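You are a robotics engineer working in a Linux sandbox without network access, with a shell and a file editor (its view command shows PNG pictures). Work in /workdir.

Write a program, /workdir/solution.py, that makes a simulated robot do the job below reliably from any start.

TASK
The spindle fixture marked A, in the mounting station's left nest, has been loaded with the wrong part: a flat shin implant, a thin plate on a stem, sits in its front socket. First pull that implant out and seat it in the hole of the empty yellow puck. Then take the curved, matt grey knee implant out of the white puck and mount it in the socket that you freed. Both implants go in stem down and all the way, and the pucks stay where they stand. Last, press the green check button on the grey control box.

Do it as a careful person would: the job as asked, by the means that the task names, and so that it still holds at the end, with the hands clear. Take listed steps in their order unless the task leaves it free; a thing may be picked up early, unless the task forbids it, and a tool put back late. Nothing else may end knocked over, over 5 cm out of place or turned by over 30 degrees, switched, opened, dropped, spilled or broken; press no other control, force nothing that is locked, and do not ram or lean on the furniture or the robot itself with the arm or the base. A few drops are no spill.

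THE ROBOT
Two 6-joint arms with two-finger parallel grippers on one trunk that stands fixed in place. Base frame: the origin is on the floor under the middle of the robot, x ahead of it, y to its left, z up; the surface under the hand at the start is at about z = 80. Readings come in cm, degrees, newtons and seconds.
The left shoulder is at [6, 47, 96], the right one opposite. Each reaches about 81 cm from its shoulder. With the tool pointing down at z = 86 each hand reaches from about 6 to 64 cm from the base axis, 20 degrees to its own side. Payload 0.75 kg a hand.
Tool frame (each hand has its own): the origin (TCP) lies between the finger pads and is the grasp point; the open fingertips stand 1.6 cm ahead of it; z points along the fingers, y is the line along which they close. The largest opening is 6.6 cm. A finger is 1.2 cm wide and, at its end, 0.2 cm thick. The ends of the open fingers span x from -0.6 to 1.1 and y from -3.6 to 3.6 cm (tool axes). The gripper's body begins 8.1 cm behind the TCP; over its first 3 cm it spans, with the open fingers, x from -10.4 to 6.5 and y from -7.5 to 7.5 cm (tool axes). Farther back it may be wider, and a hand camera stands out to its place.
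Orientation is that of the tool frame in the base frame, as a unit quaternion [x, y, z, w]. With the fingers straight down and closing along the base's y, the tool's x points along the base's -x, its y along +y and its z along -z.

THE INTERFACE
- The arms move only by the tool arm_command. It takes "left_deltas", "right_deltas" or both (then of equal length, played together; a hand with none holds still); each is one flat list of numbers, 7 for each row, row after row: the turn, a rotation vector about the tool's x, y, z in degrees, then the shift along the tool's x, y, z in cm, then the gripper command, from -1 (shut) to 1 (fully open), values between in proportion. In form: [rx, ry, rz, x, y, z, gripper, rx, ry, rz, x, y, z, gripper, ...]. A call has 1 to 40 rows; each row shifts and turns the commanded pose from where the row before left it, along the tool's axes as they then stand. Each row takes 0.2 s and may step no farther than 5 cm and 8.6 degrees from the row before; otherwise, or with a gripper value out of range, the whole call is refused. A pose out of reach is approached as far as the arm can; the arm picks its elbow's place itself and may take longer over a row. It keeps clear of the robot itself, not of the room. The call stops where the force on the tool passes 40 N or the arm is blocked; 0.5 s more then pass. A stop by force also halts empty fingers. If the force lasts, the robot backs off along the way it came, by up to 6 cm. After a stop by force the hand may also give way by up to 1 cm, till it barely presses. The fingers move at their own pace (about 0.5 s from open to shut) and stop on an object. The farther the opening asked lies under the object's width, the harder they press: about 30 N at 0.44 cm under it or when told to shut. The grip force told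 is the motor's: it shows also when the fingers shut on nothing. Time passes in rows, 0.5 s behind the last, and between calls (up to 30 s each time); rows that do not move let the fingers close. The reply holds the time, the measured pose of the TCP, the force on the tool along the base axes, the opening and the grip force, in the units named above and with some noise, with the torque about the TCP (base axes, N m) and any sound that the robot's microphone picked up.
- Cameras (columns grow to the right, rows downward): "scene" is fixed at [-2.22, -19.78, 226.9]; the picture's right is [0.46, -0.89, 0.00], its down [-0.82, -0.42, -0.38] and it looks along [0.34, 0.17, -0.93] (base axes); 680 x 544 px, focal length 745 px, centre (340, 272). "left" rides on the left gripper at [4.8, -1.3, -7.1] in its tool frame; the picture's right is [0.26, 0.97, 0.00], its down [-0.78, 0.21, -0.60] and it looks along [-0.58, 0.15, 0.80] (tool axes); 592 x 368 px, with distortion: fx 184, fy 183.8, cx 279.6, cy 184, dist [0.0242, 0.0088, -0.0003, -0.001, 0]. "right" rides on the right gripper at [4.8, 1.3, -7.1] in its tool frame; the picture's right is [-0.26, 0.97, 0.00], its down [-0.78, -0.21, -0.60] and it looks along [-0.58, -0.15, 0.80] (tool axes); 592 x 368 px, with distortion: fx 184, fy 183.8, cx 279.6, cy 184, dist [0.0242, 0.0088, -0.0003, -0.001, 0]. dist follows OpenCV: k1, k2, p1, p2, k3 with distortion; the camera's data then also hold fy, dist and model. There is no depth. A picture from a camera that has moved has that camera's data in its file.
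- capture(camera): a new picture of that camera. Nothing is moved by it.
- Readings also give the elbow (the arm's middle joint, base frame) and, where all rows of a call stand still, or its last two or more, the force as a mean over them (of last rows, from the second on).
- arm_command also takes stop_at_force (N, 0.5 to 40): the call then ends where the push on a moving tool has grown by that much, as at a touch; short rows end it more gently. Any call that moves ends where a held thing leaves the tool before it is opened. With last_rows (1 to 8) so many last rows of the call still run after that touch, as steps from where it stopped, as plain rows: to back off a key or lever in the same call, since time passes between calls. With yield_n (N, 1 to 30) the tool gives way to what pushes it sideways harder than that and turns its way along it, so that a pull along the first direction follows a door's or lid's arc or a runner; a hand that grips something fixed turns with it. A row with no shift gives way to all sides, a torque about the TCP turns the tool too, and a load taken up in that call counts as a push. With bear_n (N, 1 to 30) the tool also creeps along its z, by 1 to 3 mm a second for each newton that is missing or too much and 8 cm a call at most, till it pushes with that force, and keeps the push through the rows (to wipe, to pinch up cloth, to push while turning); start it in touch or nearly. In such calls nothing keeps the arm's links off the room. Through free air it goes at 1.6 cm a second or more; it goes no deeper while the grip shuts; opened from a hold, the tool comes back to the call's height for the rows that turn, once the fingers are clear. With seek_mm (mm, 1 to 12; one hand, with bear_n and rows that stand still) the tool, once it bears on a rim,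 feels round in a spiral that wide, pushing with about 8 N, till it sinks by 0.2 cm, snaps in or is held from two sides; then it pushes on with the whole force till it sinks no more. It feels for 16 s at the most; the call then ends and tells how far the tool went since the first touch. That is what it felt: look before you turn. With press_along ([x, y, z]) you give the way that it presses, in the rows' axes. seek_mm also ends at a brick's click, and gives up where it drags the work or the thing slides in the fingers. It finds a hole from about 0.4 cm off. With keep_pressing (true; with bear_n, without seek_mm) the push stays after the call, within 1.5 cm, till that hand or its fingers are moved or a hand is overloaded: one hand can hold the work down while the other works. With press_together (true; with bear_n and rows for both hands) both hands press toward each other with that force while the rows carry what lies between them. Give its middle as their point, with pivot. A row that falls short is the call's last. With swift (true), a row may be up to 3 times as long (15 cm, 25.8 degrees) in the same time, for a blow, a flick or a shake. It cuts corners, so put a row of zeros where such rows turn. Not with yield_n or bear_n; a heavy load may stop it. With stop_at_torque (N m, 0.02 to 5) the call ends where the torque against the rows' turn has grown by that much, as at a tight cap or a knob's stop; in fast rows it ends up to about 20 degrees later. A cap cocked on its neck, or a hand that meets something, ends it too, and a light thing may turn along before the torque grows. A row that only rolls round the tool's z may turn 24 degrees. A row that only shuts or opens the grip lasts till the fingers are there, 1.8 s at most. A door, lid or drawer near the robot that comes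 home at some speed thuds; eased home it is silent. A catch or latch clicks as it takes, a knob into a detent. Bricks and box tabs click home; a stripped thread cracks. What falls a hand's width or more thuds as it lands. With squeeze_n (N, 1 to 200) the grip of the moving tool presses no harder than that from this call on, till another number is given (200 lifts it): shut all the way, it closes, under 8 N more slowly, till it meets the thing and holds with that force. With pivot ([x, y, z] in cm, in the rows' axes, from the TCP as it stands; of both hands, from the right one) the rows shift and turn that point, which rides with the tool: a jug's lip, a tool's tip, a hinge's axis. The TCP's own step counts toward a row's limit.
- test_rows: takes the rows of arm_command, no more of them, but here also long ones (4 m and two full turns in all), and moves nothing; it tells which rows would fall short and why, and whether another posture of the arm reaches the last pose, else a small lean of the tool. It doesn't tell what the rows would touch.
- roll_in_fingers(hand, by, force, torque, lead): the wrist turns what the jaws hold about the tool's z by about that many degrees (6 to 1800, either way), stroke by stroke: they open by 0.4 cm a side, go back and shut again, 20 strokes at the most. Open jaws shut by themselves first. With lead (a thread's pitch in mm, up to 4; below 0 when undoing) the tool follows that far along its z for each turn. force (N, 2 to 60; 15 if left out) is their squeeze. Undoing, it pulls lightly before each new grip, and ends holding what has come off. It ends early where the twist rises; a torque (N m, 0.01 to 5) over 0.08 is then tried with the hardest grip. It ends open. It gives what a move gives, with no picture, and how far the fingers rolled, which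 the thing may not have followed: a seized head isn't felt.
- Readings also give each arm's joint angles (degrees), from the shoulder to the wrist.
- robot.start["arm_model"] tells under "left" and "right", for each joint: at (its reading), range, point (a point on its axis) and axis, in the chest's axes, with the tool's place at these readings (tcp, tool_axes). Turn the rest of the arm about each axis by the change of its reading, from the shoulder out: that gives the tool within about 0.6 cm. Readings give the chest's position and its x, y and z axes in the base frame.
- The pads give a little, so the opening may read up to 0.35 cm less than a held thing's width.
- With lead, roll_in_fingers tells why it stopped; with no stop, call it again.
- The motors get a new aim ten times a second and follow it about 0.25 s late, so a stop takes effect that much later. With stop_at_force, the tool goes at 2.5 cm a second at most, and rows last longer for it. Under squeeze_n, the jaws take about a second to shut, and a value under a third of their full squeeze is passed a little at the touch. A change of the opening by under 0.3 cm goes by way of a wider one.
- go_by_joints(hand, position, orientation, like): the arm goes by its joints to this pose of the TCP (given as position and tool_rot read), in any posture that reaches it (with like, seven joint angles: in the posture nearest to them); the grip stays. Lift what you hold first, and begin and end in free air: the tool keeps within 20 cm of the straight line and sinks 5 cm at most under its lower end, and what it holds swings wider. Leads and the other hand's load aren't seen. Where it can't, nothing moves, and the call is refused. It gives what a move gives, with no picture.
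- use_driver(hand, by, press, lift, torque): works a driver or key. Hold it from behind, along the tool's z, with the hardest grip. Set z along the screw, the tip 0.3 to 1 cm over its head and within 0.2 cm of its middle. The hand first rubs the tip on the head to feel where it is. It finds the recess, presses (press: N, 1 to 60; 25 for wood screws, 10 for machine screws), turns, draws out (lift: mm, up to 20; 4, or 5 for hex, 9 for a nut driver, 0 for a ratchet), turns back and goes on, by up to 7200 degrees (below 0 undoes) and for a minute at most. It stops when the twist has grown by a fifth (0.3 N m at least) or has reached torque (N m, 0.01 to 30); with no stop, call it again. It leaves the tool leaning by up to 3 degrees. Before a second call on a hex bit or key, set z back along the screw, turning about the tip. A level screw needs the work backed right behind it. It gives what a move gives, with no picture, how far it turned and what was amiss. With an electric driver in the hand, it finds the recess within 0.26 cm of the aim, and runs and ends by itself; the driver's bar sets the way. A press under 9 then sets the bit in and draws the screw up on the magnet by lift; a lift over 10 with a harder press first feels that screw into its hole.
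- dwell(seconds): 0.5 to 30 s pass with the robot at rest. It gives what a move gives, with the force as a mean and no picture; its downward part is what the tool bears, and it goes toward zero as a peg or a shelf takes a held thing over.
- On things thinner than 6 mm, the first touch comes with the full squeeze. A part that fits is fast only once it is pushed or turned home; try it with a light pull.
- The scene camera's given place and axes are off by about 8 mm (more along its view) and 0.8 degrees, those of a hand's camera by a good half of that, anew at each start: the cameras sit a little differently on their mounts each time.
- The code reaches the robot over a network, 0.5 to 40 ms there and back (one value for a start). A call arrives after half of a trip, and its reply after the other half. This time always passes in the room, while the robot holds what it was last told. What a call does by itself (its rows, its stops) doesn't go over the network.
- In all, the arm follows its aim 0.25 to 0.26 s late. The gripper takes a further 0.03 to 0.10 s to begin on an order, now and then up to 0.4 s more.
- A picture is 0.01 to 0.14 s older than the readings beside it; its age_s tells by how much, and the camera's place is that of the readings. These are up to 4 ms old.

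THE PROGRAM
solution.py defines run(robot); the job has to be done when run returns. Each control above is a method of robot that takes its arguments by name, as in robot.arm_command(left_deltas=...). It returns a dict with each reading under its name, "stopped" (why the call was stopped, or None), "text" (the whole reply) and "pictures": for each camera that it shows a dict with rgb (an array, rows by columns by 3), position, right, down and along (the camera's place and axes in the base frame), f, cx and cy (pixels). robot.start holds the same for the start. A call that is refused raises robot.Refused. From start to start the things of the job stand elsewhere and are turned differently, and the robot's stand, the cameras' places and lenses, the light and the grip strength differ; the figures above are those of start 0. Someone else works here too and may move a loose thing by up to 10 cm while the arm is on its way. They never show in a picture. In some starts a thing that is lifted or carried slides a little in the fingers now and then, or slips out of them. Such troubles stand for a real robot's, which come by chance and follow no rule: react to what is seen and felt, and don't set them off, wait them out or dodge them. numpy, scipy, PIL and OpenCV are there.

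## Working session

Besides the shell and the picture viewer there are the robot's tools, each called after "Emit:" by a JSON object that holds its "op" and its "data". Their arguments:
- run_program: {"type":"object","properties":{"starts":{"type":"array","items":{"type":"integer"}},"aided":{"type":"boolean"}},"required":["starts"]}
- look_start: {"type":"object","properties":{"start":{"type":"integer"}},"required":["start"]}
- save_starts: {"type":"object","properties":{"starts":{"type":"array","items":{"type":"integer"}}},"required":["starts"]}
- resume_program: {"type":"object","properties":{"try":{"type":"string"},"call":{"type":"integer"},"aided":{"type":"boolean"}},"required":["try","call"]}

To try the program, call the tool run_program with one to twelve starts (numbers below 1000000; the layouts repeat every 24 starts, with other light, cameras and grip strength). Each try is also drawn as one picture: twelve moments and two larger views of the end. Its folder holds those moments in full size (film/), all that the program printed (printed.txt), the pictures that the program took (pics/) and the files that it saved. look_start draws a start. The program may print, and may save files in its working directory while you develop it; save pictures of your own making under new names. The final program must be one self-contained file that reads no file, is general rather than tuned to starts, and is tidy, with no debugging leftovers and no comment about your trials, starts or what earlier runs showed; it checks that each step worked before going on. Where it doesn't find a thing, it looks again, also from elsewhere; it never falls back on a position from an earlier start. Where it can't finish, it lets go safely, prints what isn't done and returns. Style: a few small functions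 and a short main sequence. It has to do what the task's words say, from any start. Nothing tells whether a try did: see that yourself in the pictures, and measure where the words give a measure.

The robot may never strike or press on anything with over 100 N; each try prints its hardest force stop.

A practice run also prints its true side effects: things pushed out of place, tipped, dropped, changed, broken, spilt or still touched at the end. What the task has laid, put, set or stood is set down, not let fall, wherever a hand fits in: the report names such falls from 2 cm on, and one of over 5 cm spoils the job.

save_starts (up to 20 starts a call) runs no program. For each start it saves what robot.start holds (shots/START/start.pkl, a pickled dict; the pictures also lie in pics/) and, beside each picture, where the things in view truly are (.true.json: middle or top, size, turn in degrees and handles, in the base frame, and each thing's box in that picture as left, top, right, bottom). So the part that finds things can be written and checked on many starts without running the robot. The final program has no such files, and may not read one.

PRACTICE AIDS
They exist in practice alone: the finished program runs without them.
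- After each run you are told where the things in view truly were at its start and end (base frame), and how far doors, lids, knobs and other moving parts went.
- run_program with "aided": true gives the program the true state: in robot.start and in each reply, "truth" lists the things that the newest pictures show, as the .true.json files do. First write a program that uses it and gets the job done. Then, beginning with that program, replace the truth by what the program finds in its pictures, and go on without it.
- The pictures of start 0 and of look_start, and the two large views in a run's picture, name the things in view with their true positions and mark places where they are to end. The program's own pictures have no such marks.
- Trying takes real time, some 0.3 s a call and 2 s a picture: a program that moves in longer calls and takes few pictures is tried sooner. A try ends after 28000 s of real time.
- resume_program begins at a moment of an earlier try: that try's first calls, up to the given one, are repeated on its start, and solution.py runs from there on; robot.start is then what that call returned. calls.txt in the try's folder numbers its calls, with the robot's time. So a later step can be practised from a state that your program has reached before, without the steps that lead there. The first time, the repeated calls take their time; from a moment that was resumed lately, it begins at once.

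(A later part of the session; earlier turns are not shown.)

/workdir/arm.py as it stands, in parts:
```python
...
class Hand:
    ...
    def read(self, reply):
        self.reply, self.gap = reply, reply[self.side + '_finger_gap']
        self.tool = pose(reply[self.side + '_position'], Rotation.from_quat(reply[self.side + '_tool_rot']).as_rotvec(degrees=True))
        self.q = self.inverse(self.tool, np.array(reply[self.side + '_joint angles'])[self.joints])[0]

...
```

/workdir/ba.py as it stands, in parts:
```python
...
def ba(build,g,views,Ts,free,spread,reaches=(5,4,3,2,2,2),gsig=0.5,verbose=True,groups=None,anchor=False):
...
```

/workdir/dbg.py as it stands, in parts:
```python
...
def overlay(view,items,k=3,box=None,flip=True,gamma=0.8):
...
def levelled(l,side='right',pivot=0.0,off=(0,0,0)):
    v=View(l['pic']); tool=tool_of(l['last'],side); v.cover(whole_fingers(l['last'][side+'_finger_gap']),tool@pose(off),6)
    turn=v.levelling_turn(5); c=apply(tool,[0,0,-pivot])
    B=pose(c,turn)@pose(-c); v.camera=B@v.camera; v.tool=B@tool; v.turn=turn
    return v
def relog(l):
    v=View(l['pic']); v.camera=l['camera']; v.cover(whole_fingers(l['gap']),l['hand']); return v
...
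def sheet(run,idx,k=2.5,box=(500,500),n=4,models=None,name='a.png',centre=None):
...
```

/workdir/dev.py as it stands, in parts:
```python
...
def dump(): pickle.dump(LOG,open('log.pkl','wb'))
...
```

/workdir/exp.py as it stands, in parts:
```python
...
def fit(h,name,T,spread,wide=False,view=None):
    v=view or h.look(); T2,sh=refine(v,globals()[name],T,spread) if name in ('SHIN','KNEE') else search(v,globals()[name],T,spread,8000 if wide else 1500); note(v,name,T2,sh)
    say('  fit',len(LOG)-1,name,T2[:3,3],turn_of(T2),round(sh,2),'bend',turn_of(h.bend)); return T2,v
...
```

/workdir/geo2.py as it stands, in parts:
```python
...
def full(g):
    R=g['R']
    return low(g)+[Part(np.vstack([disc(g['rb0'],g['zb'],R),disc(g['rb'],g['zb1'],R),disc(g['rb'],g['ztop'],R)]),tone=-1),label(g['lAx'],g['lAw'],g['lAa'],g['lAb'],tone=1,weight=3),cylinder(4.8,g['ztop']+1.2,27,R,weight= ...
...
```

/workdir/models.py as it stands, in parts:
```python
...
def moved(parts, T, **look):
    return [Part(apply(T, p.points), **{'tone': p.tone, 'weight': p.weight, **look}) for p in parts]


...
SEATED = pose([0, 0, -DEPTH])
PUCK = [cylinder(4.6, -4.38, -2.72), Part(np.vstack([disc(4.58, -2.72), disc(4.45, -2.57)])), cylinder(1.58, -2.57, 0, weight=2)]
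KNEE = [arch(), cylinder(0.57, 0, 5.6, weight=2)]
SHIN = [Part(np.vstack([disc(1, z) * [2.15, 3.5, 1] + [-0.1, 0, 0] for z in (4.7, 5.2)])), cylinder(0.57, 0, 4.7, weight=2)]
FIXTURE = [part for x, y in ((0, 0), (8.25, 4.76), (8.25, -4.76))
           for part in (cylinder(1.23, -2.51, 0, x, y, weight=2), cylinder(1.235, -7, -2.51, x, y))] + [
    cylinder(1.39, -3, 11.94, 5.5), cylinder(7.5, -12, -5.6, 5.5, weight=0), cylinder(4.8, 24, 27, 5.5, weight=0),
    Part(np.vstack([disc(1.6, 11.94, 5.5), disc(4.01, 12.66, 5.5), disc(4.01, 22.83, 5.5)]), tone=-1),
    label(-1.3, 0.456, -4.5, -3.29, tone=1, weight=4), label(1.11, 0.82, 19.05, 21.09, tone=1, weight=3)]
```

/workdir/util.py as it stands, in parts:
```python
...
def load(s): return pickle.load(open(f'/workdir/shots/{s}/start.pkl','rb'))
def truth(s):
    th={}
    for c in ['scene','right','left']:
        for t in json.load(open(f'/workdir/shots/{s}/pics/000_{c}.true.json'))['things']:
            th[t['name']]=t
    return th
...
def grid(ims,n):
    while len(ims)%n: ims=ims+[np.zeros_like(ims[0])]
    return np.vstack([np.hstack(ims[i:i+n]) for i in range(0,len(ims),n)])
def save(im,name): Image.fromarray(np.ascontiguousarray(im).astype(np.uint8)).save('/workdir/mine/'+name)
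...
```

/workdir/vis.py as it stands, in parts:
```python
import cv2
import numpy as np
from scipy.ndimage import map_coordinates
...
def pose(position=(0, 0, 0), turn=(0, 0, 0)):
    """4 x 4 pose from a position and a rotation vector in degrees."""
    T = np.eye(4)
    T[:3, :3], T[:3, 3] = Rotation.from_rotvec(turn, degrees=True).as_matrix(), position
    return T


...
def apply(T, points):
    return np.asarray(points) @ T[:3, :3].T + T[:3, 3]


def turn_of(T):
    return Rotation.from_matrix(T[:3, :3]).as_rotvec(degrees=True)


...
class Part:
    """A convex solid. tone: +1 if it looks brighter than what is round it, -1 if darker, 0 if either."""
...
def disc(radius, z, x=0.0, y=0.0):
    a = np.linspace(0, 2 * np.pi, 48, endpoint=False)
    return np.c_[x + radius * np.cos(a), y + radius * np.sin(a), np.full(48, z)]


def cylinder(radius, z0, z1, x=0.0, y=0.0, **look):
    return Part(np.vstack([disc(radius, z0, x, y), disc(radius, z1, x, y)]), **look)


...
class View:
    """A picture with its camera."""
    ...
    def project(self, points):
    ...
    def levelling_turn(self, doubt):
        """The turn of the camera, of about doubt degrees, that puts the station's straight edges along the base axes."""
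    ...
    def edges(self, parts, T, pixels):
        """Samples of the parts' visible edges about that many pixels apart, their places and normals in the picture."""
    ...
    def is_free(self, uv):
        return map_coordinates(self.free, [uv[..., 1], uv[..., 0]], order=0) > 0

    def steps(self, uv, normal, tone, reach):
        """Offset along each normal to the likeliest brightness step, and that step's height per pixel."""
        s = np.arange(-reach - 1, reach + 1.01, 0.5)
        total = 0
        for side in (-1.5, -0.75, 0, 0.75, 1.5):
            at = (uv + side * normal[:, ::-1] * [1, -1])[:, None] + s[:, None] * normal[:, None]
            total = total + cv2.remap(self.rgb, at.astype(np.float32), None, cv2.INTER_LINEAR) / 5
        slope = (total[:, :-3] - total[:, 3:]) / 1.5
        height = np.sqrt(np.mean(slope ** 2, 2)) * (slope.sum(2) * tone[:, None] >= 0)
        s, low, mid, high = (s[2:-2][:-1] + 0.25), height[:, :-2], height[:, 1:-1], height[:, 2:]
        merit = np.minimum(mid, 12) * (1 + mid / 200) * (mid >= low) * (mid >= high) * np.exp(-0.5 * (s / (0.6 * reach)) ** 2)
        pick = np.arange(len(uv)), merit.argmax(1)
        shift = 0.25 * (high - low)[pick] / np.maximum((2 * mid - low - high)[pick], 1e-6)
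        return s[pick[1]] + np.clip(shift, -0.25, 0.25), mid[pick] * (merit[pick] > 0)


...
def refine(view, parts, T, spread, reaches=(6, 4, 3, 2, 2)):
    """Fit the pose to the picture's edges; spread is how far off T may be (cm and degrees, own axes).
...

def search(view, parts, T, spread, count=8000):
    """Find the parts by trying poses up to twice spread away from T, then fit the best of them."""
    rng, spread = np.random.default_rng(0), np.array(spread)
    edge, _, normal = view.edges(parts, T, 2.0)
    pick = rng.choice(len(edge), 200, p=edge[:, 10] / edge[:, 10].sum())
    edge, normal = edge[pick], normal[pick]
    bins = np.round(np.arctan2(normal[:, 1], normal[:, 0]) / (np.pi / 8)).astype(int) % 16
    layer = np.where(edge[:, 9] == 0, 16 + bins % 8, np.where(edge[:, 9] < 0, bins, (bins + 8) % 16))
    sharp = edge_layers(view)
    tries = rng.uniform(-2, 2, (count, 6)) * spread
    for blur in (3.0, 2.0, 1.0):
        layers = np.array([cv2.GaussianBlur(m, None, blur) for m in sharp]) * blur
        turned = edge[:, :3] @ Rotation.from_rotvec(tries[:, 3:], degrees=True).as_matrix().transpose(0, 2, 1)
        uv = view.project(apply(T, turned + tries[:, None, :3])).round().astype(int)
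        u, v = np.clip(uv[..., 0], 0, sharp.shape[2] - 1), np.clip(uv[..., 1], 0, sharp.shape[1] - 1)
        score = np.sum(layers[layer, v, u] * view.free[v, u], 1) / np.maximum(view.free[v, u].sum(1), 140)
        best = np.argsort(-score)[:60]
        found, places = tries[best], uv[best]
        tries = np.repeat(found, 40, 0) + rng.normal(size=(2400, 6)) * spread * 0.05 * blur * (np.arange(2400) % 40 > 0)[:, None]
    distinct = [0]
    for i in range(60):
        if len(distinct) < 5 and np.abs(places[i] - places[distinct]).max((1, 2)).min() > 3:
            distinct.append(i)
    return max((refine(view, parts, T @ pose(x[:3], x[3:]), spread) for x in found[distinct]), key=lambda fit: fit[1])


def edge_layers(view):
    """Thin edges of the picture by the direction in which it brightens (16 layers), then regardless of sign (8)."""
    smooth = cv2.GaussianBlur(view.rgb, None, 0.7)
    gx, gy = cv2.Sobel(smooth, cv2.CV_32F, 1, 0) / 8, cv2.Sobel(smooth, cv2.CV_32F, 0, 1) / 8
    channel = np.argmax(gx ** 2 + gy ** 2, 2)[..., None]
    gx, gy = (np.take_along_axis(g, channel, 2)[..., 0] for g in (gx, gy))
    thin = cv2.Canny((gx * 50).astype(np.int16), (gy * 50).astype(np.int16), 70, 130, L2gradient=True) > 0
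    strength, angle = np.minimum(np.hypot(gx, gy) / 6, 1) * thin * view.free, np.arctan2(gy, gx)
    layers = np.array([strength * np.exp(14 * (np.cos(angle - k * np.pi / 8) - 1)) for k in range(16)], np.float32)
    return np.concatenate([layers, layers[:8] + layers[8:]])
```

```bash
cd /workdir && tail -n +20 runs/011_start0/dev.txt | cut -c1-175
```

```text
  fit 11 SHIN [ 42.48 -34.9   88.54] [ -0.42  -1.21 -25.32] 0.64 bend [-0.72  5.52  3.26]
hover # 24 t 33.1 [ 40.22 -33.83  93.25] [ 0.14 -0.05  0.68 -1.   -1.35 -0.35] F [-7.4, -7.2, 7.3] gap 0.53 29.6 q [  53.3   23.9  137.8 -107.1   87.1   68.7]
  fit 12 PUCK [ 42.28 -34.75  84.58] [-0.19 -0.82 -0.01] 0.73 bend [-0.67  5.62  3.34]
  fit 12 SHIN [ 42.38 -35.    85.92] [ -0.99  -1.52 -25.47] 0.66 bend [-0.67  5.62  3.34]
hover # 26 t 35.0 [ 40.24 -33.93  90.65] [ 0.13 -0.15  0.22 -0.55  0.3  -0.4 ] F [-6.4, -5.7, 7.9] gap 0.53 29.5 q [  53.1   28.5  137.2 -107.    86.8   72.3]
  fit 13 PUCK [ 42.35 -34.72  84.72] [-0.26 -1.   -0.01] 0.74 bend [-0.16  5.45  3.31]
  fit 13 SHIN [ 42.42 -34.76  85.33] [ -1.22   0.47 -24.62] 0.62 bend [-0.16  5.45  3.31]
hover # 28 t 36.6 [ 40.3  -33.71  90.13] [ 0.13  0.04  0.16 -0.73 -0.17  0.6 ] F [-4.0, -4.9, 7.3] gap 0.53 30.1 q [  53.2   30.1  137.1 -107.9   87.3   73.9]
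  fit 14 PUCK [ 42.33 -34.74  84.72] [-0.26 -1.09 -0.01] 0.69 bend [-0.1   5.55  3.33]
  fit 14 SHIN [ 42.29 -34.8   84.36] [ -1.07   0.85 -24.78] 0.65 bend [-0.1   5.55  3.33]
hover # 30 t 38.2 [ 40.15 -33.74  89.15] [-0.01  0.04  0.18 -0.91  0.22  0.38] F [-3.7, -6.6, 9.1] gap 0.53 30.0 q [  53.4   32.2  136.7 -107.5   87.6   75.1]
  fit 15 PUCK [ 42.22 -34.78  84.64] [-0.23 -0.63 -0.03] 0.61 bend [-0.26  5.7   3.23]
  fit 15 SHIN [ 42.28 -34.76  83.09] [ -1.06   0.87 -25.09] 0.49 bend [-0.26  5.7   3.23]
hover # 32 t 39.8 [ 40.12 -33.72  87.87] [ 0.02  0.1  -0.05 -0.73 -0.39  0.18] F [-5.7, -6.3, 8.0] gap 0.53 30.0 q [  53.5   35.1  135.8 -107.5   88.4   77.4]
  fit 16 PUCK [ 42.21 -34.83  84.43] [-0.14 -0.09 -0.05] 0.63 bend [-0.67  5.8   3.19]
  fit 16 SHIN [ 42.26 -34.82  82.71] [ -0.81   1.03 -25.24] 0.45 bend [-0.67  5.8   3.19]
hover # 34 t 41.3 [ 40.13 -33.77  87.53] [ 0.01  0.12  0.81 -0.77 -0.59  0.05] F [-13.2, -9.6, 22.7] gap 0.53 30.4 q [  53.5   35.6  135.6 -107.5   88.6   77.7]
   !! 35 arm_command stopped in row 3 (right hand): the force on the tool passed its limit at 40 N (the readings are from after the stop); the commanded pose is now the measur
  fit 17 PUCK [ 42.2  -34.78  84.72] [-0.21 -0.3  -0.03] 0.7 bend [0.03 5.66 3.14]
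  fit 17 SHIN [ 42.25 -34.86  83.13] [ -1.1   -1.61 -25.38] 0.44 bend [0.03 5.66 3.14]
hover # 36 t 42.8 [ 40.01 -33.74  87.85] [-0.1   0.09  1.25 -1.19 -1.75 -0.19] F [-1.9, 1.1, 1.7] gap 0.53 30.2 q [  53.7   36.1  135.4 -107.    89.5   77.9]
   !! 37 arm_command None ['stops so far: 1, the hardest at 40 N']
  fit 18 SHIN [ 42.22 -34.8   82.06] [ -0.57  -0.16 -24.88] 0.58 bend [-0.34  5.62  3.06]
   !! 39 arm_command None ['stops so far: 1, the hardest at 40 N']
  fit 19 SHIN [ 42.21 -34.8   82.11] [  0.09  -0.2  -25.02] 0.44 bend [-0.27  5.77  3.06]
   !! 41 arm_command None ['stops so far: 1, the hardest at 40 N']
   !! 42 arm_command None ['stops so far: 1, the hardest at 40 N']
   !! 43 arm_command None ['stops so far: 1, the hardest at 40 N']
 # 43 t 58.0 [ 37.67 -10.75  97.02]  F [-8.7, -13.4, 0.4] gap 6.6 0.0 q [ 64.   14.  100.2 -56.8  55.5  90. ]
  fit 20 WHITE [ 42.86 -10.15  84.4 ] [-0.01 -0.32  0.45] 0.78 bend [1.52 3.67 6.48]
   !! 45 arm_command None ['stops so far: 1, the hardest at 40 N']
  fit 21 WHITE [ 42.96 -10.45  84.38] [-0.13  0.05  0.07] 0.79 bend [4.56 2.51 5.33]
knee 0 -7 # 46 t 62.4 [ 34.59 -11.    90.17] [-0.42 -0.55  0.15 -2.33 -1.64 -1.  ] F [1.3, 0.0, 4.9] gap 6.6 0.1 q [ 75.2  27.4 113.9 -93.5  66.2 133. ]
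   !! 47 arm_command None ['stops so far: 1, the hardest at 40 N']
  fit 22 WHITE [ 42.96 -10.4   84.35] [-0.11  0.27 -1.95] 0.76 bend [4.54 2.25 5.79]
knee 0 -4 # 48 t 64.5 [ 37.83 -10.5   89.01] [-0.02 -0.28  0.03  0.05 -0.23  2.33] F [-6.1, -11.1, 5.3] gap 6.6 0.0 q [ 70.2  29.2 112.  -97.9  60.5 135. ]
   !! 49 arm_command None ['stops so far: 1, the hardest at 40 N']
  fit 23 WHITE [ 42.92 -10.41  84.3 ] [-0.11  0.09 -5.28] 0.76 bend [4.51 2.49 5.71]
knee 0 -4 # 50 t 66.4 [37.59 -9.95 88.86] [-0.23 -0.02 -0.06  0.28  0.77  3.91] F [-3.2, -13.3, 5.8] gap 6.6 0.0 q [ 71.   30.3 109.5 -94.7  61.4 133.3]
   !! 51 arm_command None ['stops so far: 1, the hardest at 40 N']
  fit 24 WHITE [ 42.9  -10.34  84.36] [ 0.03  0.18 -5.99] 0.72 bend [4.38 2.45 5.6 ]
knee 0 -1.6 # 52 t 68.4 [39.99 -9.93 87.96] [-0.06  0.11 -0.2  -0.31  0.03  1.25] F [-5.6, -13.5, 4.6] gap 6.6 0.1 q [ 68.4  34.2 104.5 -93.8  62.5 131.9]
   !! 53 arm_command None ['stops so far: 1, the hardest at 40 N']
  fit 25 WHITE [ 42.9  -10.24  84.32] [-0.14  0.09 -2.61] 0.73 bend [4.29 2.62 5.54]
  gripped # 54 t 70.4 [40.   -9.94 87.87] [-0.02  0.16 -0.25 -0.06  0.52 -2.38] F [-3.7, -6.4, 4.3] gap 5.99 30.0 q [ 68.3  34.3 104.4 -93.4  62.5 131.7]
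   !! 55 arm_command None ['stops so far: 1, the hardest at 40 N']
   !! 56 arm_command None ['stops so far: 1, the hardest at 40 N']
  fit 26 WHITE [ 42.97 -10.26  84.36] [-0.19  0.01 -1.5 ] 0.67 bend [4.38 2.34 5.77]
knee 0 0 # 57 t 73.8 [ 41.43 -10.13  87.47] [-0.16  0.09 -0.14  0.03  0.14 -0.91] F [-0.5, 5.3, 4.5] gap 6.6 0.0 q [ 66.1  34.5 105.4 -98.1  59.5 133.5]
   !! 58 arm_command None ['stops so far: 1, the hardest at 40 N']
  fit 27 WHITE [ 42.95 -10.28  84.36] [-0.12  0.22 -1.87] 0.67 bend [4.41 2.36 5.84]
  gripped # 59 t 76.1 [ 41.43 -10.15  87.42] [-0.15  0.08 -0.19 -0.12 -0.1  -0.4 ] F [-0.2, 1.2, 5.1] gap 5.61 30.1 q [ 66.1  34.5 105.6 -98.4  59.5 133.6]
   !! 60 arm_command None ['stops so far: 1, the hardest at 40 N']
   !! 61 arm_command None ['stops so far: 1, the hardest at 40 N']
  fit 28 WHITE [ 43.05 -10.23  84.52] [ 0.06 -0.21 -2.03] 0.63 bend [4.38 1.87 6.13]
knee 0 1.5 # 62 t 79.6 [ 43.05 -10.19  87.22] [-0.02  0.04 -0.03 -0.01  0.44  0.25] F [-6.9, -11.5, 5.8] gap 6.61 0.1 q [ 63.9  35.3 104.4 -99.9  57.3 133.2]
   !! 63 arm_command None ['stops so far: 1, the hardest at 40 N']
  fit 29 WHITE [ 43.   -10.21  84.42] [ 0.04  0.05 -2.  ] 0.62 bend [4.28 2.11 5.95]
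  gripped # 64 t 81.9 [ 43.13 -10.1   87.17] [ 0.1   0.11  0.02 -0.13  0.26  0.38] F [-6.7, -10.9, 5.9] gap 5.38 30.3 q [  63.8   35.5  104.1 -100.1   57.3  133.2]
   !! 65 arm_command None ['stops so far: 1, the hardest at 40 N']
   !! 66 arm_command None ['stops so far: 1, the hardest at 40 N']
  fit 30 WHITE [ 42.98 -10.16  84.41] [ 0.09  0.26 -1.36] 0.53 bend [4.2  2.19 6.07]
knee 1.3 2.6 # 67 t 85.8 [ 44.53 -10.33  87.66] [ 0.03 -0.13 -0.32  0.03  0.3  -0.16] F [-0.9, -0.6, -9.4] gap 6.61 0.1 q [  61.9   35.2  103.1 -100.8   55.7  131.9]
   !! 68 arm_command None ['stops so far: 1, the hardest at 40 N']
  fit 31 WHITE [ 42.97 -10.17  84.41] [ 0.07  0.55 -5.99] 0.57 bend [4.19 2.27 5.96]
  gripped # 69 t 88.0 [ 44.55 -10.3   87.72] [ 0.04  0.04 -0.26 -0.12  0.25  4.44] F [-1.5, -0.2, -1.9] gap 5.92 30.1 q [  61.9   35.1  102.9 -100.4   55.5  131.4]
   !! 70 arm_command None ['stops so far: 1, the hardest at 40 N']
   !! 71 arm_command None ['stops so far: 1, the hardest at 40 N']
  fit 32 WHITE [ 42.99 -10.15  84.44] [ 0.33  0.48 -4.22] 0.5 bend [4.05 2.52 5.82]
knee 2.3 2.0 # 72 t 91.8 [ 44.09 -10.06  88.82] [-0.23  0.22 -0.32 -0.22  0.75 -1.24] F [0.8, -1.7, -8.5] gap 6.6 0.0 q [ 63.2  34.9  99.8 -94.   58.7 127.2]
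   !! 73 arm_command None ['stops so far: 1, the hardest at 40 N']
  fit 33 WHITE [ 42.83 -10.1   84.31] [-0.25  0.03 -3.1 ] 0.57 bend [4.09 2.71 5.93]
  gripped # 74 t 94.1 [ 44.08 -10.06  88.88] [-0.04  0.1  -0.15  0.57  1.35 -2.78] F [-0.5, -4.1, -2.0] gap 5.99 29.6 q [ 63.2  34.9  99.5 -93.6  58.9 126.9]
   !! 75 arm_command None ['stops so far: 1, the hardest at 40 N']
   !! 76 arm_command None ['stops so far: 1, the hardest at 40 N']
  fit 34 WHITE [ 42.99 -10.2   84.44] [-0.19 -0.41 -4.51] 0.59 bend [4.36 2.2  6.19]
knee 2.3 0.6 # 77 t 97.6 [ 42.83 -10.1   89.71] [-0.09  0.08  0.07 -0.06  0.23  1.34] F [7.8, 14.5, -9.6] gap 6.63 0.1 q [ 64.6  32.6 103.3 -96.5  58.7 128.5]
   !! 78 arm_command None ['stops so far: 1, the hardest at 40 N']
  fit 35 WHITE [ 42.97 -10.16  84.43] [-0.19 -0.74 -3.76] 0.65 bend [4.39 2.17 6.21]
  gripped # 79 t 99.8 [ 42.79 -10.12  89.75] [-0.08  0.02  0.12  0.35  0.37  0.43] F [6.3, 11.2, -2.4] gap 5.98 29.9 q [ 64.6  32.6 103.5 -96.6  58.9 129. ]
   !! 80 arm_command None ['stops so far: 1, the hardest at 40 N']
  fit 36 KNEE [ 42.62 -10.14  82.84] [-1.23  0.29 -3.77] 0.5 bend [3.98 2.82 5.82]
   slip [ 0.   -0.   -0.05 -0.15 -0.41 -0.31]
lift # 81 t 102.3 [42.61 -9.97 90.81] [-0.18  0.15 -0.93 -0.85  1.47  0.3 ] F [1.3, 1.8, -13.4] gap 5.98 29.8 q [ 64.7  30.7 103.  -94.1  58.4 125.3]
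   !! 82 arm_command None ['stops so far: 1, the hardest at 40 N']
  fit 37 KNEE [42.69 -9.99 86.02] [-0.3   0.02 -4.14] 0.61 bend [3.79 2.82 5.88]
   slip [-0.   -0.01 -0.06  0.05 -0.37 -0.43]
lift # 83 t 104.9 [42.64 -9.92 94.  ] [-0.15  0.2  -0.75 -0.13  1.13  0.06] F [2.0, 1.5, -13.8] gap 5.98 29.1 q [ 64.7  26.9 102.2 -91.5  58.6 120.7]
   !! 84 arm_command None ['stops so far: 1, the hardest at 40 N']
   !! 85 arm_command None ['stops so far: 1, the hardest at 40 N']
  fit 38 FIXTURE [ 68.64 -17.66 105.41] [-0.2  -0.13  0.29] 0.49 bend [0.32 2.48 7.09]
   !! 87 arm_command None ['stops so far: 1, the hardest at 40 N']
  fit 39 FIXTURE [ 68.59 -17.46 105.41] [-0.14  0.08  0.01] 0.68 bend [-0.53  2.5   6.7 ]
hover # 88 t 114.0 [ 68.29 -16.87 114.2 ] [-0.21  0.55 -1.14  0.17  1.24  1.72] F [-25.7, -18.2, -12.7] gap 5.98 30.2 q [ 33.9  38.2  40.8 -46.5  43.7  42.4]
   !! 89 arm_command None ['stops so far: 1, the hardest at 40 N']
  fit 40 FIXTURE [ 68.61 -17.48 105.46] [-0.23  0.09  0.34] 0.67 bend [-0.5   2.51  6.69]
hover # 90 t 116.2 [ 68.55 -17.22 113.49] [ 0.04  0.21 -0.89  0.25  1.17 -0.04] F [1.2, 0.0, 2.1] gap 5.98 30.5 q [ 33.8  38.7  41.3 -48.5  43.9  44.9]
   !! 91 arm_command None ['stops so far: 1, the hardest at 40 N']
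  fit 41 FIXTURE [ 68.62 -17.4  105.44] [-0.05 -0.06 -0.05] 0.66 bend [-0.46  2.47  6.78]
hover # 92 t 118.5 [ 68.61 -17.27 113.47] [ 0.11  0.1  -0.89  0.03  1.13  0.48] F [19.4, 15.1, 1.8] gap 5.98 30.1 q [ 33.7  38.6  41.7 -48.7  43.5  44.9]
```

```bash
cd /workdir && python -c "
from dbg import *
LOADED=FIXTURE+moved(SHIN,SEATED); WHITE=PUCK+moved(KNEE,SEATED)
sheet('011_start0',[14,16,18,19],k=2,box=(600,400),models=globals(),centre=[0,3,3],name='b.png')
sheet('011_start0',[35,37,38,41],k=1.7,box=(400,620),models=globals(),centre=[0,0,0.3],name='c.png')
save(np.vstack([np.array(Image.open('mine/'+n)) for n in ('b.png','c.png')]),'a.png')
"; sed -n 30,42p runs/011_start0/calls.txt | cut -c1-300; python -c "
import pickle
L=pickle.load(open('/workdir/runs/011_start0/log.pkl','rb'))
for i in range(12,20): print(i,L[i]['last']['right_position'],L[i]['last']['right_force'],L[i]['last']['right_torque'])"
```

```text
30 38.2 s capture
31 39.8 s arm_command
32 39.8 s capture
33 41.3 s arm_command
34 41.3 s capture
35 42.8 s arm_command
36 42.8 s capture
37 45.0 s arm_command
38 45.0 s capture
39 47.3 s arm_command
40 47.3 s capture
41 50.4 s arm_command
42 52.4 s arm_command
12 [40.99, -32.11, 90.81] [-6.4, -5.7, 7.9] [-0.07, -0.13, -0.03]
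13 [41.0, -31.94, 90.11] [-4.0, -4.9, 7.3] [0.12, 0.37, 0.01]
14 [40.86, -31.94, 89.1] [-3.7, -6.6, 9.1] [0.05, 0.34, 0.16]
15 [40.86, -31.87, 87.88] [-5.7, -6.3, 8.0] [0.09, 0.38, -0.01]
16 [40.88, -31.88, 87.68] [-13.2, -9.6, 22.7] [0.62, 2.26, 0.85]
17 [40.76, -31.91, 87.76] [-1.9, 1.1, 1.7] [0.43, 1.21, 0.29]
18 [40.76, -31.91, 87.75] [-3.3, -0.2, 1.4] [0.35, 0.77, 0.17]
19 [36.5, -30.0, 87.73] [8.5, -0.2, 10.3] [0.34, 0.56, 0.11]
```

View /workdir/mine/a.png

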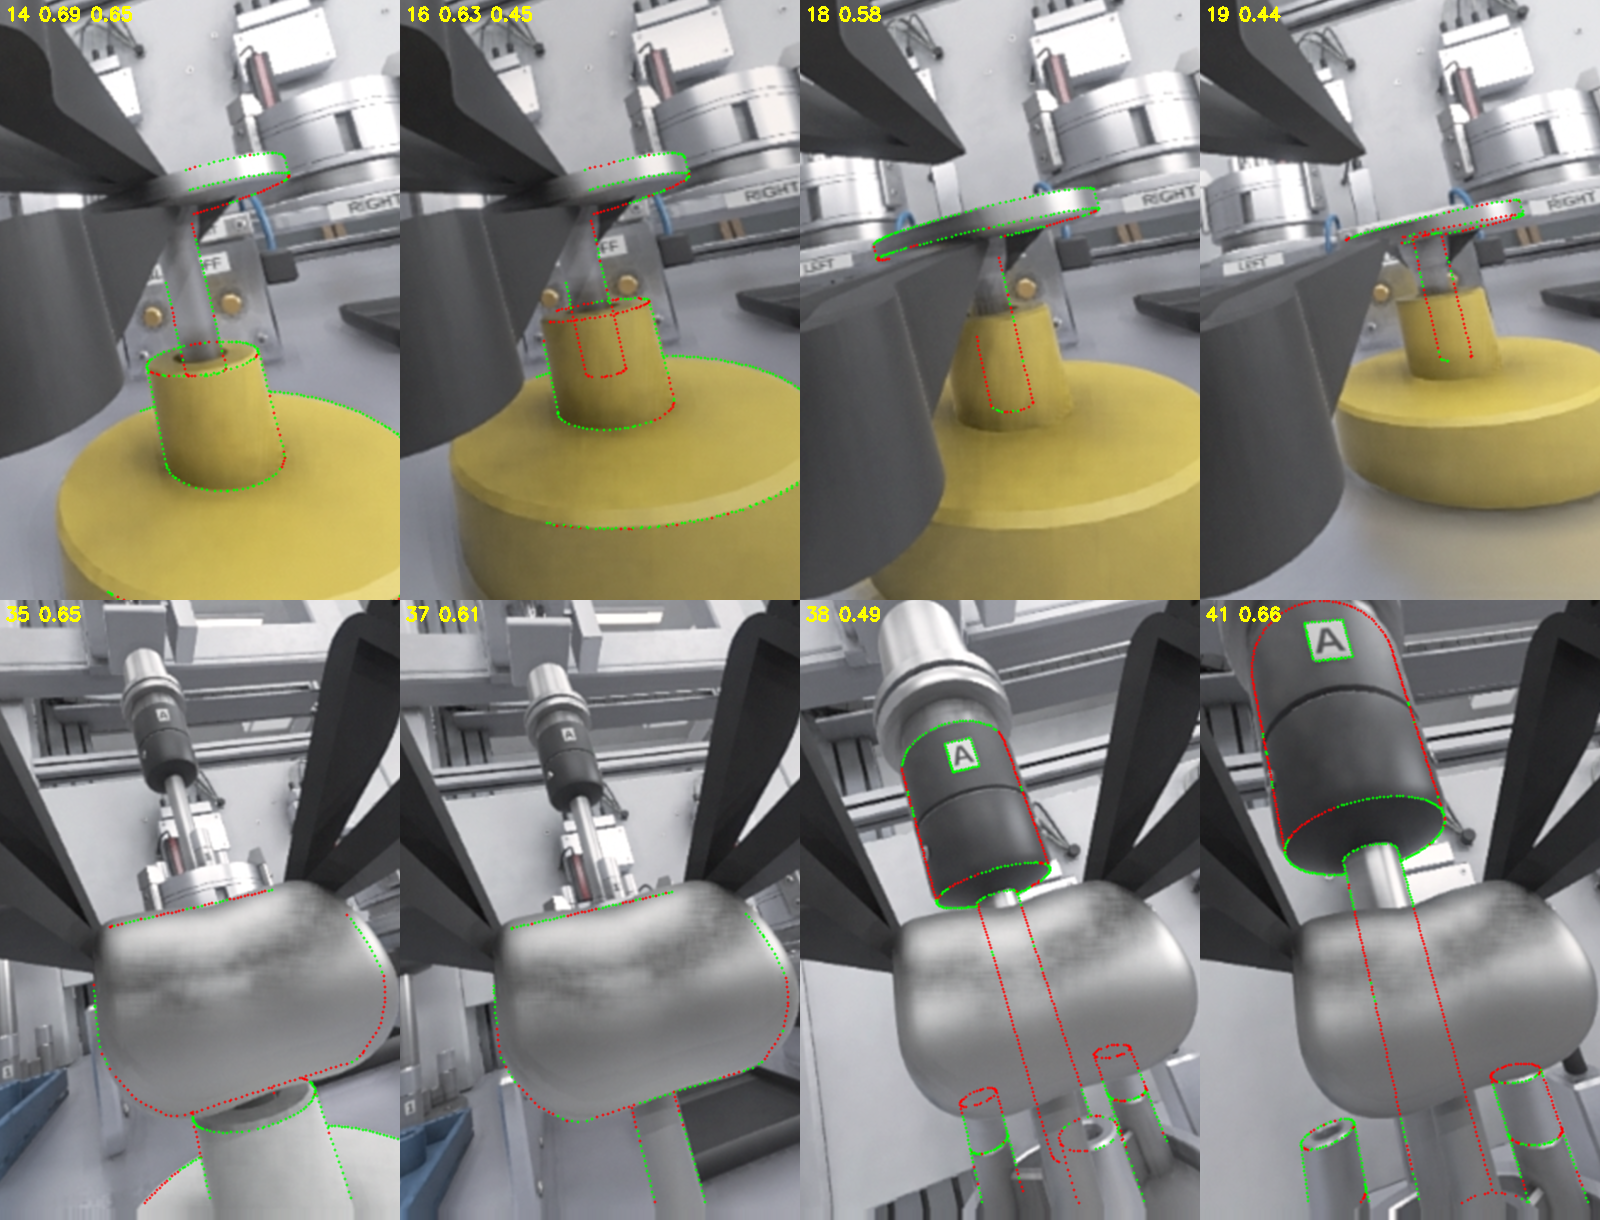

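```bash
cd /workdir && python - <<'EOF'
s=open('vis.py').read()
a=s.index('def search('); b=s.index('def edge_layers')
s=s[:a]+'''def likely_poses(view, parts, T, spread, count):
    """Of count poses up to twice spread away from T, the few whose edges suit the picture best, with their scores."""
    rng = np.random.default_rng(0)
    edge, _, normal = view.edges(parts, T, 2.0)
    pick = rng.choice(len(edge), 200, p=edge[:, 10] / edge[:, 10].sum())
    edge, normal = edge[pick], normal[pick]
    bins = np.round(np.arctan2(normal[:, 1], normal[:, 0]) / (np.pi / 8)).astype(int) % 16
    layer = np.where(edge[:, 9] == 0, 16 + bins % 8, np.where(edge[:, 9] < 0, bins, (bins + 8) % 16))
    tries = rng.uniform(-2, 2, (count, 6)) * spread
    for blur, layers in view.edge_layers.items():
        turned = edge[:, :3] @ Rotation.from_rotvec(tries[:, 3:], degrees=True).as_matrix().transpose(0, 2, 1)
        uv = view.project(apply(T, turned + tries[:, None, :3])).round().astype(int)
        u, v = np.clip(uv[..., 0], 0, layers.shape[2] - 1), np.clip(uv[..., 1], 0, layers.shape[1] - 1)
        score = np.sum(layers[layer, v, u] * view.free[v, u], 1) / np.maximum(view.free[v, u].sum(1), 140)
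        best = np.argsort(-score)[:40]
        found, places = tries[best], uv[best]
        tries = np.repeat(found, 25, 0) + rng.normal(size=(1000, 6)) * spread * 0.05 * blur * (np.arange(1000) % 25 > 0)[:, None]
    distinct = [0]
    for i in range(40):
        if len(distinct) < 4 and np.abs(places[i] - places[distinct]).max((1, 2)).min() > 3:
            distinct.append(i)
    return [(score[best[i]], T @ pose(found[i, :3], found[i, 3:])) for i in distinct]


def search(view, parts, guesses, spread, count=1500):
    """The best fit of the parts round any of the guessed poses."""
    poses = sorted((p for T in guesses for p in likely_poses(view, parts, T, np.array(spread), count)), key=lambda p: -p[0])
    return max((refine(view, parts, T, spread) for _, T in poses[:6]), key=lambda fit: fit[1])


def coloured_spot(view, tint, places, radius):
    """In a grid of places, the middle of the disc that stands out most by this tint, and by how much it does."""
    uv = view.project(places).astype(np.float32)
    rgb = cv2.remap(view.rgb, uv, None, cv2.INTER_LINEAR)
    share = np.min(rgb @ np.transpose(tint), 2) / (rgb.mean(2) + 60) * view.is_free(uv)
    cells = radius / np.linalg.norm(places[0, 0] - places[0, 1])
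    merit = cv2.GaussianBlur(share, None, 0.6 * cells) - cv2.GaussianBlur(share, None, 2 * cells)
    best = np.unravel_index(merit.argmax(), merit.shape)
    return pose(places[best]), merit[best]
'''
s=s.replace('''    def steps(self''','''    @cached_property
    def edge_layers(self):
        """Its thin edges at three blurs, by the direction in which it brightens (16 layers), then regardless of sign (8)."""
        smooth = cv2.GaussianBlur(self.rgb, None, 0.7)
        gx, gy = cv2.Sobel(smooth, cv2.CV_32F, 1, 0) / 8, cv2.Sobel(smooth, cv2.CV_32F, 0, 1) / 8
        channel = np.argmax(gx ** 2 + gy ** 2, 2)[..., None]
        gx, gy = (np.take_along_axis(g, channel, 2)[..., 0] for g in (gx, gy))
        thin = cv2.Canny((gx * 50).astype(np.int16), (gy * 50).astype(np.int16), 70, 130, L2gradient=True) > 0
        strength, angle = np.minimum(np.hypot(gx, gy) / 6, 1) * thin * self.free, np.arctan2(gy, gx)
        layers = np.array([strength * np.exp(14 * (np.cos(angle - k * np.pi / 8) - 1)) for k in range(16)], np.float32)
        layers = np.concatenate([layers, layers[:8] + layers[8:]])
        return {blur: np.array([cv2.GaussianBlur(m, None, blur) for m in layers]) for blur in (3.0, 1.8, 1.0)}

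    def steps(self''')
s=s.replace("import cv2\n","from functools import cached_property\n\nimport cv2\n",1)
open('vis.py','w').write(s)
EOF
cat > t3.py <<'EOF'
from dbg import *
import time,sys
WHITE=PUCK+moved(KNEE,SEATED)
def places(x0,x1,y0,y1,z,step): 
    x,y=np.meshgrid(np.arange(x0,x1,step),np.arange(y0,y1,step)); return np.dstack([x,y,np.full(x.shape,z)])
for s in range(24):
    st=load(s); tr=truth(s); v=View(st['pictures']['scene']); t=time.time()
    turn=v.levelling_turn(1.0); c=v.camera[:3,3].copy(); v.camera=pose(c,turn)@pose(-c)@v.camera
    Y,my=coloured_spot(v,[[1,0,-1],[0,1,-1]],places(28,70,-65,10,82.5,0.25),4.6)
    G,mg=coloured_spot(v,[[-1,1,0],[0,1,-1]],places(40,80,0,70,87.4,0.25),1.3)
    W,mw=search(v,WHITE,[pose(p) for p in places(36,62,-40,15,84.6,12).reshape(-1,3)],[3,3,.2,.1,.1,2],3000)
    F,mf=search(v,FIXTURE,[pose(p) for p in places(60,80,-40,5,105.6,12).reshape(-1,3)],[3,3,.3,.1,.1,.3],3000)
    e=lambda T,n,k:(T[:2,3]-np.array(tr[n][k])[:2]).round(1) if n in tr else None
    print(s,round(v.data['f']),turn.round(1),'Y',e(Y,'yellow puck socket','top'),round(my,2),'G',e(G,'check button','centre'),round(mg,3),'W',e(W,'matt knee implant','centre'),round(mw,2),'F',e(F,'fixture A socket 1','top'),round(mf,2),round(time.time()-t,1),flush=True)
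EOF
python t3.py
```

```text
0 745 [ 0.3 -0.1 -0.4] Y [-0.6  0.4] 0.32 G [-0.5  0. ] 0.125 W [-0.3  0.2] 0.88 F [-0.6  0.2] 0.77 3.1
1 570 [ 0.2 -0.8 -0.4] Y [-0.5 -0.1] 0.25 G [-0.5 -0.2] 0.13 W [-0.3 -0.2] 0.83 F [-0.6 -0.1] 0.66 3.5
2 439 [0. 1. 0.] Y [-0.3  0.3] 0.23 G [-0.5 -0.2] 0.137 W [-0.2  0. ] 0.91 F None 0.71 3.7
3 412 [ 0.4  0.5 -0.4] Y [-0.7 -0.2] 0.22 G [-0.7 -0.8] 0.111 W [-0.6 -0.5] 0.86 F None 0.67 3.6
4 378 [-1.4 -0.2 -0.7] Y [-0.1  0.9] 0.22 G [0.  0.5] 0.125 W [0.1 0.6] 0.89 F None 0.59 3.9
5 546 [-0.4 -0.2  0.6] Y [0.2 0.3] 0.23 G [ 0.  -0.5] 0.172 W [ 0.3 -0. ] 0.91 F None 0.68 4.0
6 542 [-0.3  0.3 -0.7] Y [ 0.3 -0.3] 0.24 G [0.3 0. ] 0.113 W [ 0.3 -0.2] 0.9 F None 0.73 3.7
7 448 [ 0.1 -0.4  0.9] Y [0.1 0.6] 0.24 G [0.3 0.2] 0.104 W [0.2 0.5] 0.81 F None 0.7 3.8
8 471 [ 0.6 -0.1  0.1] Y [-0.2  0.5] 0.22 G [0. 1.] 0.12 W [-0.1  0.7] 0.85 F None 0.63 3.0
9 495 [-0.4  0.5 -0. ] Y [-0.7  0.4] 0.25 G [-1.  0.] 0.123 W [-0.6  0.4] 0.85 F [-0.9  0.3] 0.72 3.2
10 493 [ 0.1  0.5 -0. ] Y [0.6 2. ] 0.26 G [0.8 1.8] 0.115 W [0.9 1.5] 0.84 F [0.8 1.7] 0.65 4.0
11 574 [-1.1 -0.7 -0.7] Y [-0.2  0.1] 0.24 G [ 0.  -0.2] 0.121 W [ 0.2 -0.1] 0.84 F [ 0.3 -0.2] 0.7 3.9
12 521 [-0.4 -0.3 -0.3] Y [-0.2  0.1] 0.22 G [-0.2  0.2] 0.116 W [-0.2  0.1] 0.95 F [-0.2  0.1] 0.68 3.8
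13 491 [ 0.  -0.1  0.1] Y [-0.5 -0.2] 0.21 G [-0.7 -0.8] 0.101 W [-0.5 -0.6] 0.85 F None 0.61 3.8
14 492 [ 0.1 -0.1 -0.5] Y [-0.4 -0.2] 0.24 G [-0.5 -1. ] 0.119 W [-0.4 -0.5] 0.82 F [-0.2 -0.3] 0.7 3.2
15 515 [-0.2  0.8  0.8] Y [0.3 0.6] 0.27 G [0.5 1. ] 0.128 W [0.5 0.4] 0.88 F [0.8 0.4] 0.76 3.4
16 494 [ 0.2  0.1 -0.6] Y [-0.6 -0.1] 0.24 G [-0.5 -0.8] 0.119 W [-0.4 -0.3] 0.81 F None 0.63 3.8
17 595 [-0.4  0.3  0.1] Y [-0.   0.5] 0.24 G [-0.2 -0.8] 0.131 W [ 0.2 -0.1] 0.76 F [-0.2  0.1] 0.68 3.8
18 550 [-0.3  0.5 -0.3] Y [-0.2 -0.3] 0.22 G [-0.2 -1. ] 0.114 W [ 0.2 -0.8] 0.89 F [-0.2 -0.4] 0.75 3.9
19 499 [-0.3 -0.3 -1.2] Y [0.6 0.3] 0.24 G [0.5 0.8] 0.143 W [0.6 0.5] 0.93 F None 0.7 3.7
20 473 [-0.7  0.9 -0.1] Y [0.2 1.1] 0.19 G [0.3 0.8] 0.104 W [0.4 0.9] 0.94 F None 0.67 3.4
21 623 [-0.3 -0.2  0.5] Y [-0.6  0.9] 0.24 G [-0.7  0. ] 0.118 W [-0.3  0.3] 0.81 F [-0.8  0.6] 0.74 3.0
22 593 [0.6 0.  0. ] Y [0.5 0.2] 0.27 G [ 0.5 -0.2] 0.117 W [ 0.7 -0.1] 0.83 F [0.5 0. ] 0.71 2.9
23 463 [0.2 0.2 1.3] Y [-1.   0.4] 0.23 G [-1.  -0.2] 0.115 W [-0.8  0.1] 0.95 F None 0.7 3.5
```

```bash
cd /workdir && cat > geo6.py <<'EOF'
from ba import *
def lobe(g,side):
    a=np.radians(np.r_[np.linspace(g['a0'],180,22),180+(g['a1']*10-180)*np.array([.33,.6,.8,.93,1])])
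    cut=np.r_[np.zeros(22),g['c1'],g['c2'],g['c3'],g['c4'],g['c5']]
    prof=[(-0.6,g['r0']-0.1),(0.6,g['r06']),(1.2,g['r12']),(1.8,g['r18']),(2.35,g['r23']),(2.7,g['r27']),(2.92,g['r29']),(g['w'],g['r3'])]
    return Part(np.vstack([np.c_[g['x0']+r*np.cos(a),side*(y*(1-cut/3) if y>0 else y+0*cut),g['zc']+r*g['ez']*np.sin(a)] for y,r in prof]))
def knee(g): return [lobe(g,1),lobe(g,-1),cylinder(g['rs'],0,5.6,weight=2)]
def puck(g): return [Part(np.vstack([disc(g['R'],g['zb']),disc(g['R'],g['zt'])])),Part(np.vstack([disc(g['R']-.02,g['zt']),disc(g['R']-g['ch'],g['zt']+g['ch'])])),
   Part(np.vstack([disc(g['rb'],g['zt']+g['ch']),disc(g['rb'],-g['cb']),disc(g['rb']-g['cb'],0)]),weight=2)]
def build(g): return puck(g)+moved(knee(g),SEATED)
g=dict(a0=-30,a1=21.0,c1=.1,c2=.25,c3=.5,c4=.8,c5=1.1,r0=2.68,r06=2.74,r12=2.82,r18=2.86,r23=2.84,r27=2.76,r29=2.62,r3=2.45,w=3.0,x0=0,zc=4.95,ez=1.0,rs=0.57,R=4.6,zb=-4.38,zt=-2.72,ch=0.15,rb=1.58,cb=0.12)
if __name__=='__main__':
    V=[];Ts=[]
    for r,idx in [('006_start0',range(16,31)),('006_start1',range(16,31))]:
        L=pickle.load(open(f'runs/{r}/log.pkl','rb')); off=[-0.39,-0.32,0.55] if r[-1]=='0' else [0,0,0]
        for i in idx:
            v=levelled(L[i],pivot=20,off=off); T,sh=search(v,build(g),[pose([44,-11,84.6])],[1.3,1.3,1,.1,.1,.3],6000); V.append(v); Ts.append(T); print(round(sh,2),end=' ')
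    L=pickle.load(open('runs/011_start0/log.pkl','rb'))
    for i in (20,21,22,23,24,26,28,30,32,34,35): V.append(relog(L[i])); Ts.append(L[i]['fits'][0][1])
    g,Ts=ba(build,g,V,Ts,[k for k in g if k not in('R','a0')],[.5,.5,.5,.3,.3,1.5],gsig=0.15,reaches=(4,3,2,2,2,2,2))
    pickle.dump((g,V,Ts),open('mine/geo6.pkl','wb'))
    print(np.array([turn_of(T)[2] for T in Ts]).round(1))
    ims=[overlay(V[i],[(build(g),Ts[i])],k,(450,560)) for i,k in ((8,3),(11,3),(13,3),(27,3),(33,2.2),(34,2),(39,1.7),(40,1.7))]
    save(grid(ims,4),'a.png')
EOF
time python geo6.py
```

```text
bash:  2104 Killed                     python geo6.py

real	0m40.577s
user	0m34.240s
sys	0m6.015s
```

View /workdir/mine/a.png

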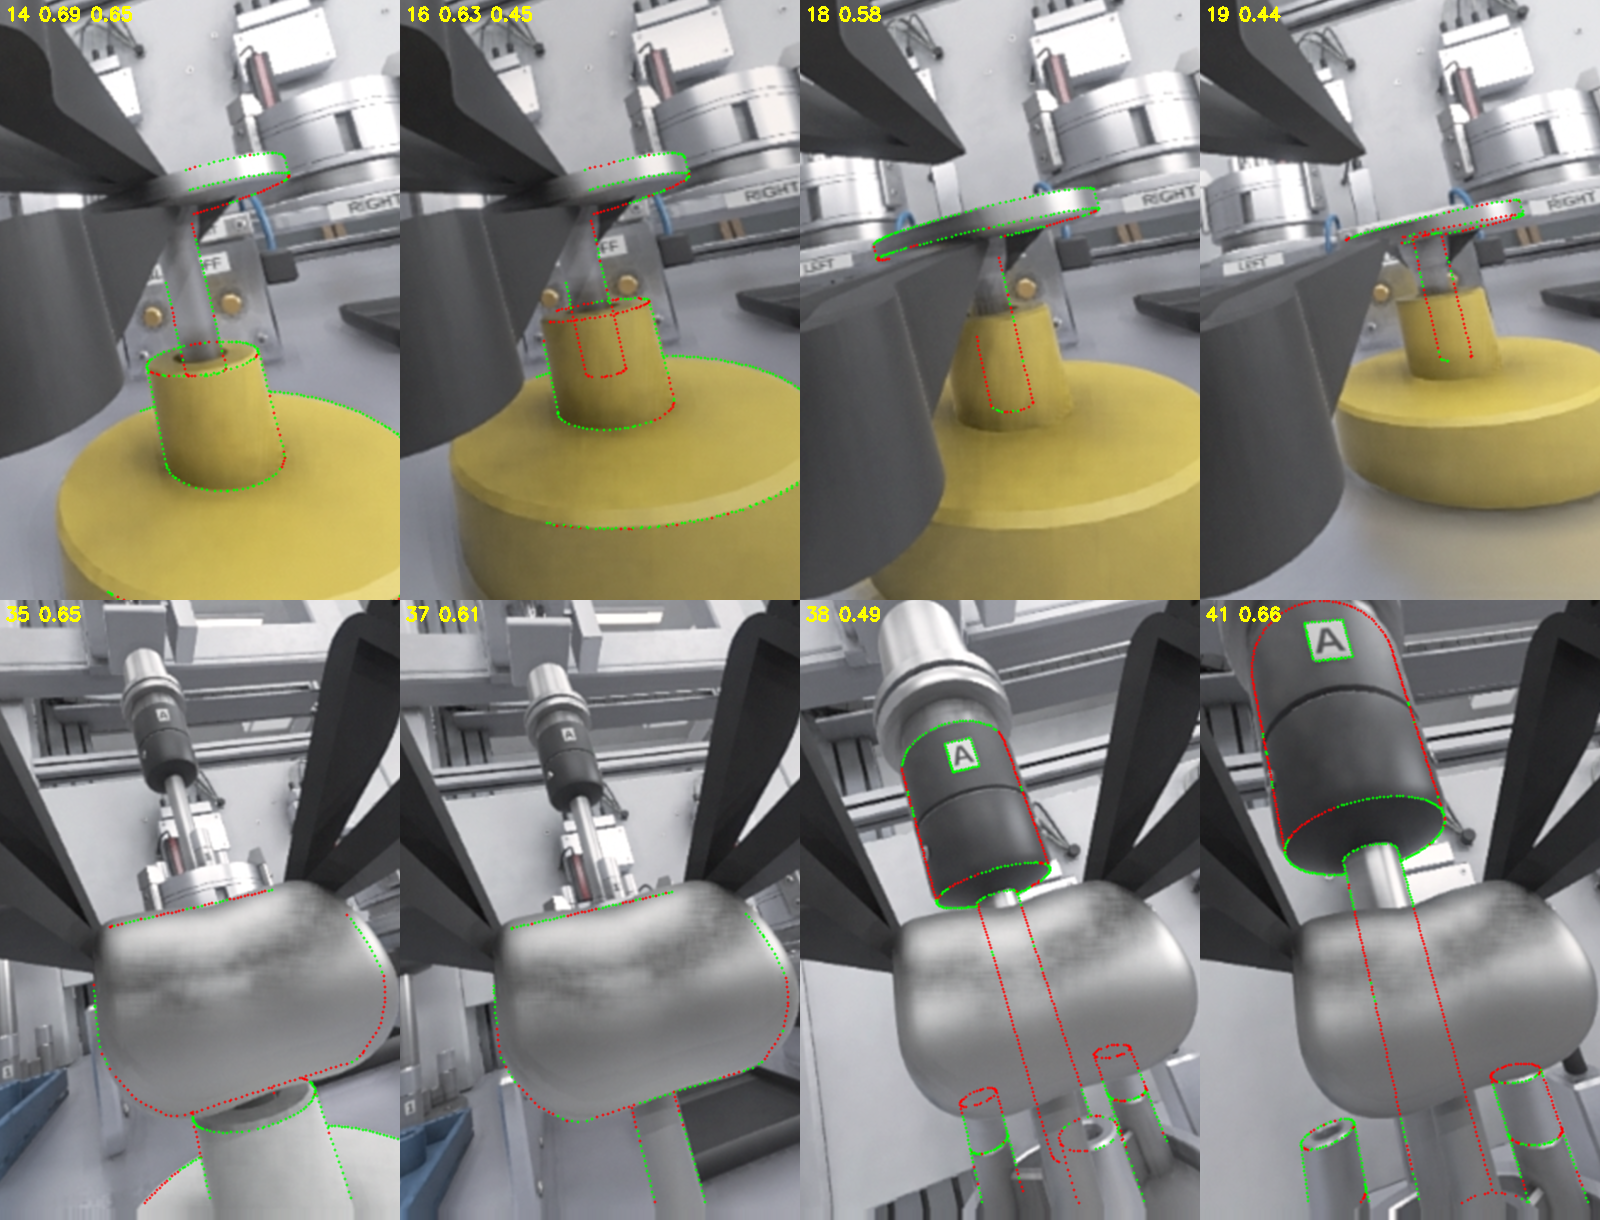

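```bash
cd /workdir && sed -i 's/V.append(v); Ts.append(T); print/del v.edge_layers; V.append(v); Ts.append(T); print/' geo6.py && time python geo6.py
```

```text
0.82 0.83 0.84 0.82 0.82 0.82 0.79 0.83 0.84 0.88 0.82 0.69 0.85 0.82 0.79 0.84 0.84 0.77 0.84 0.8 0.85 0.79 0.8 0.81 0.83 0.81 0.64 0.85 0.82 0.78 {'a1': 21.199, 'c1': 0.12, 'c2': 0.338, 'c3': 0.629, 'c4': 0.997, 'c5': 1.593, 'r0': 2.684, 'r06': 2.674, 'r12': 2.828, 'r18': 2.862, 'r23': 2.865, 'r27': 2.829, 'r29': 2.698, 'r3': 2.486, 'w': 2.977, 'x0': -0.033, 'zc': 4.995, 'ez': 0.978, 'rs': 0.578, 'zb': -4.372, 'zt': -2.704, 'ch': 0.147, 'rb': 1.585, 'cb': 0.065} [0.87 0.88 0.91 0.89 0.91 0.87 0.86 0.87 0.9  0.91 0.9  0.81 0.92 0.86 0.88 0.9  0.89 0.89 0.9  0.88 0.91 0.87 0.88 0.85 0.88 0.9  0.81 0.88 0.86 0.86 0.86 0.89 0.9  0.87 0.85 0.79 0.79 0.8  0.8  0.75 0.8 ]
[ 0.  -0.6 -0.8 -0.8 -0.5 -0.6 -1.2 -0.9 -0.8 -0.4  0.3 -0.1 -1.2  0.8  1.3 -0.2 -0.5 -1.2 -0.8  0.1 -0.4 -1.  -0.6 -0.9 -0.8 -0.5 -0.2  0.2  0.4  1.   0.  -0.2 -0.9 -1.2 -1.6 -1.8 -1.7  0.9 -5.6 -6.4 -6.1]
real	0m33.934s
user	0m30.879s
sys	0m2.811s
```

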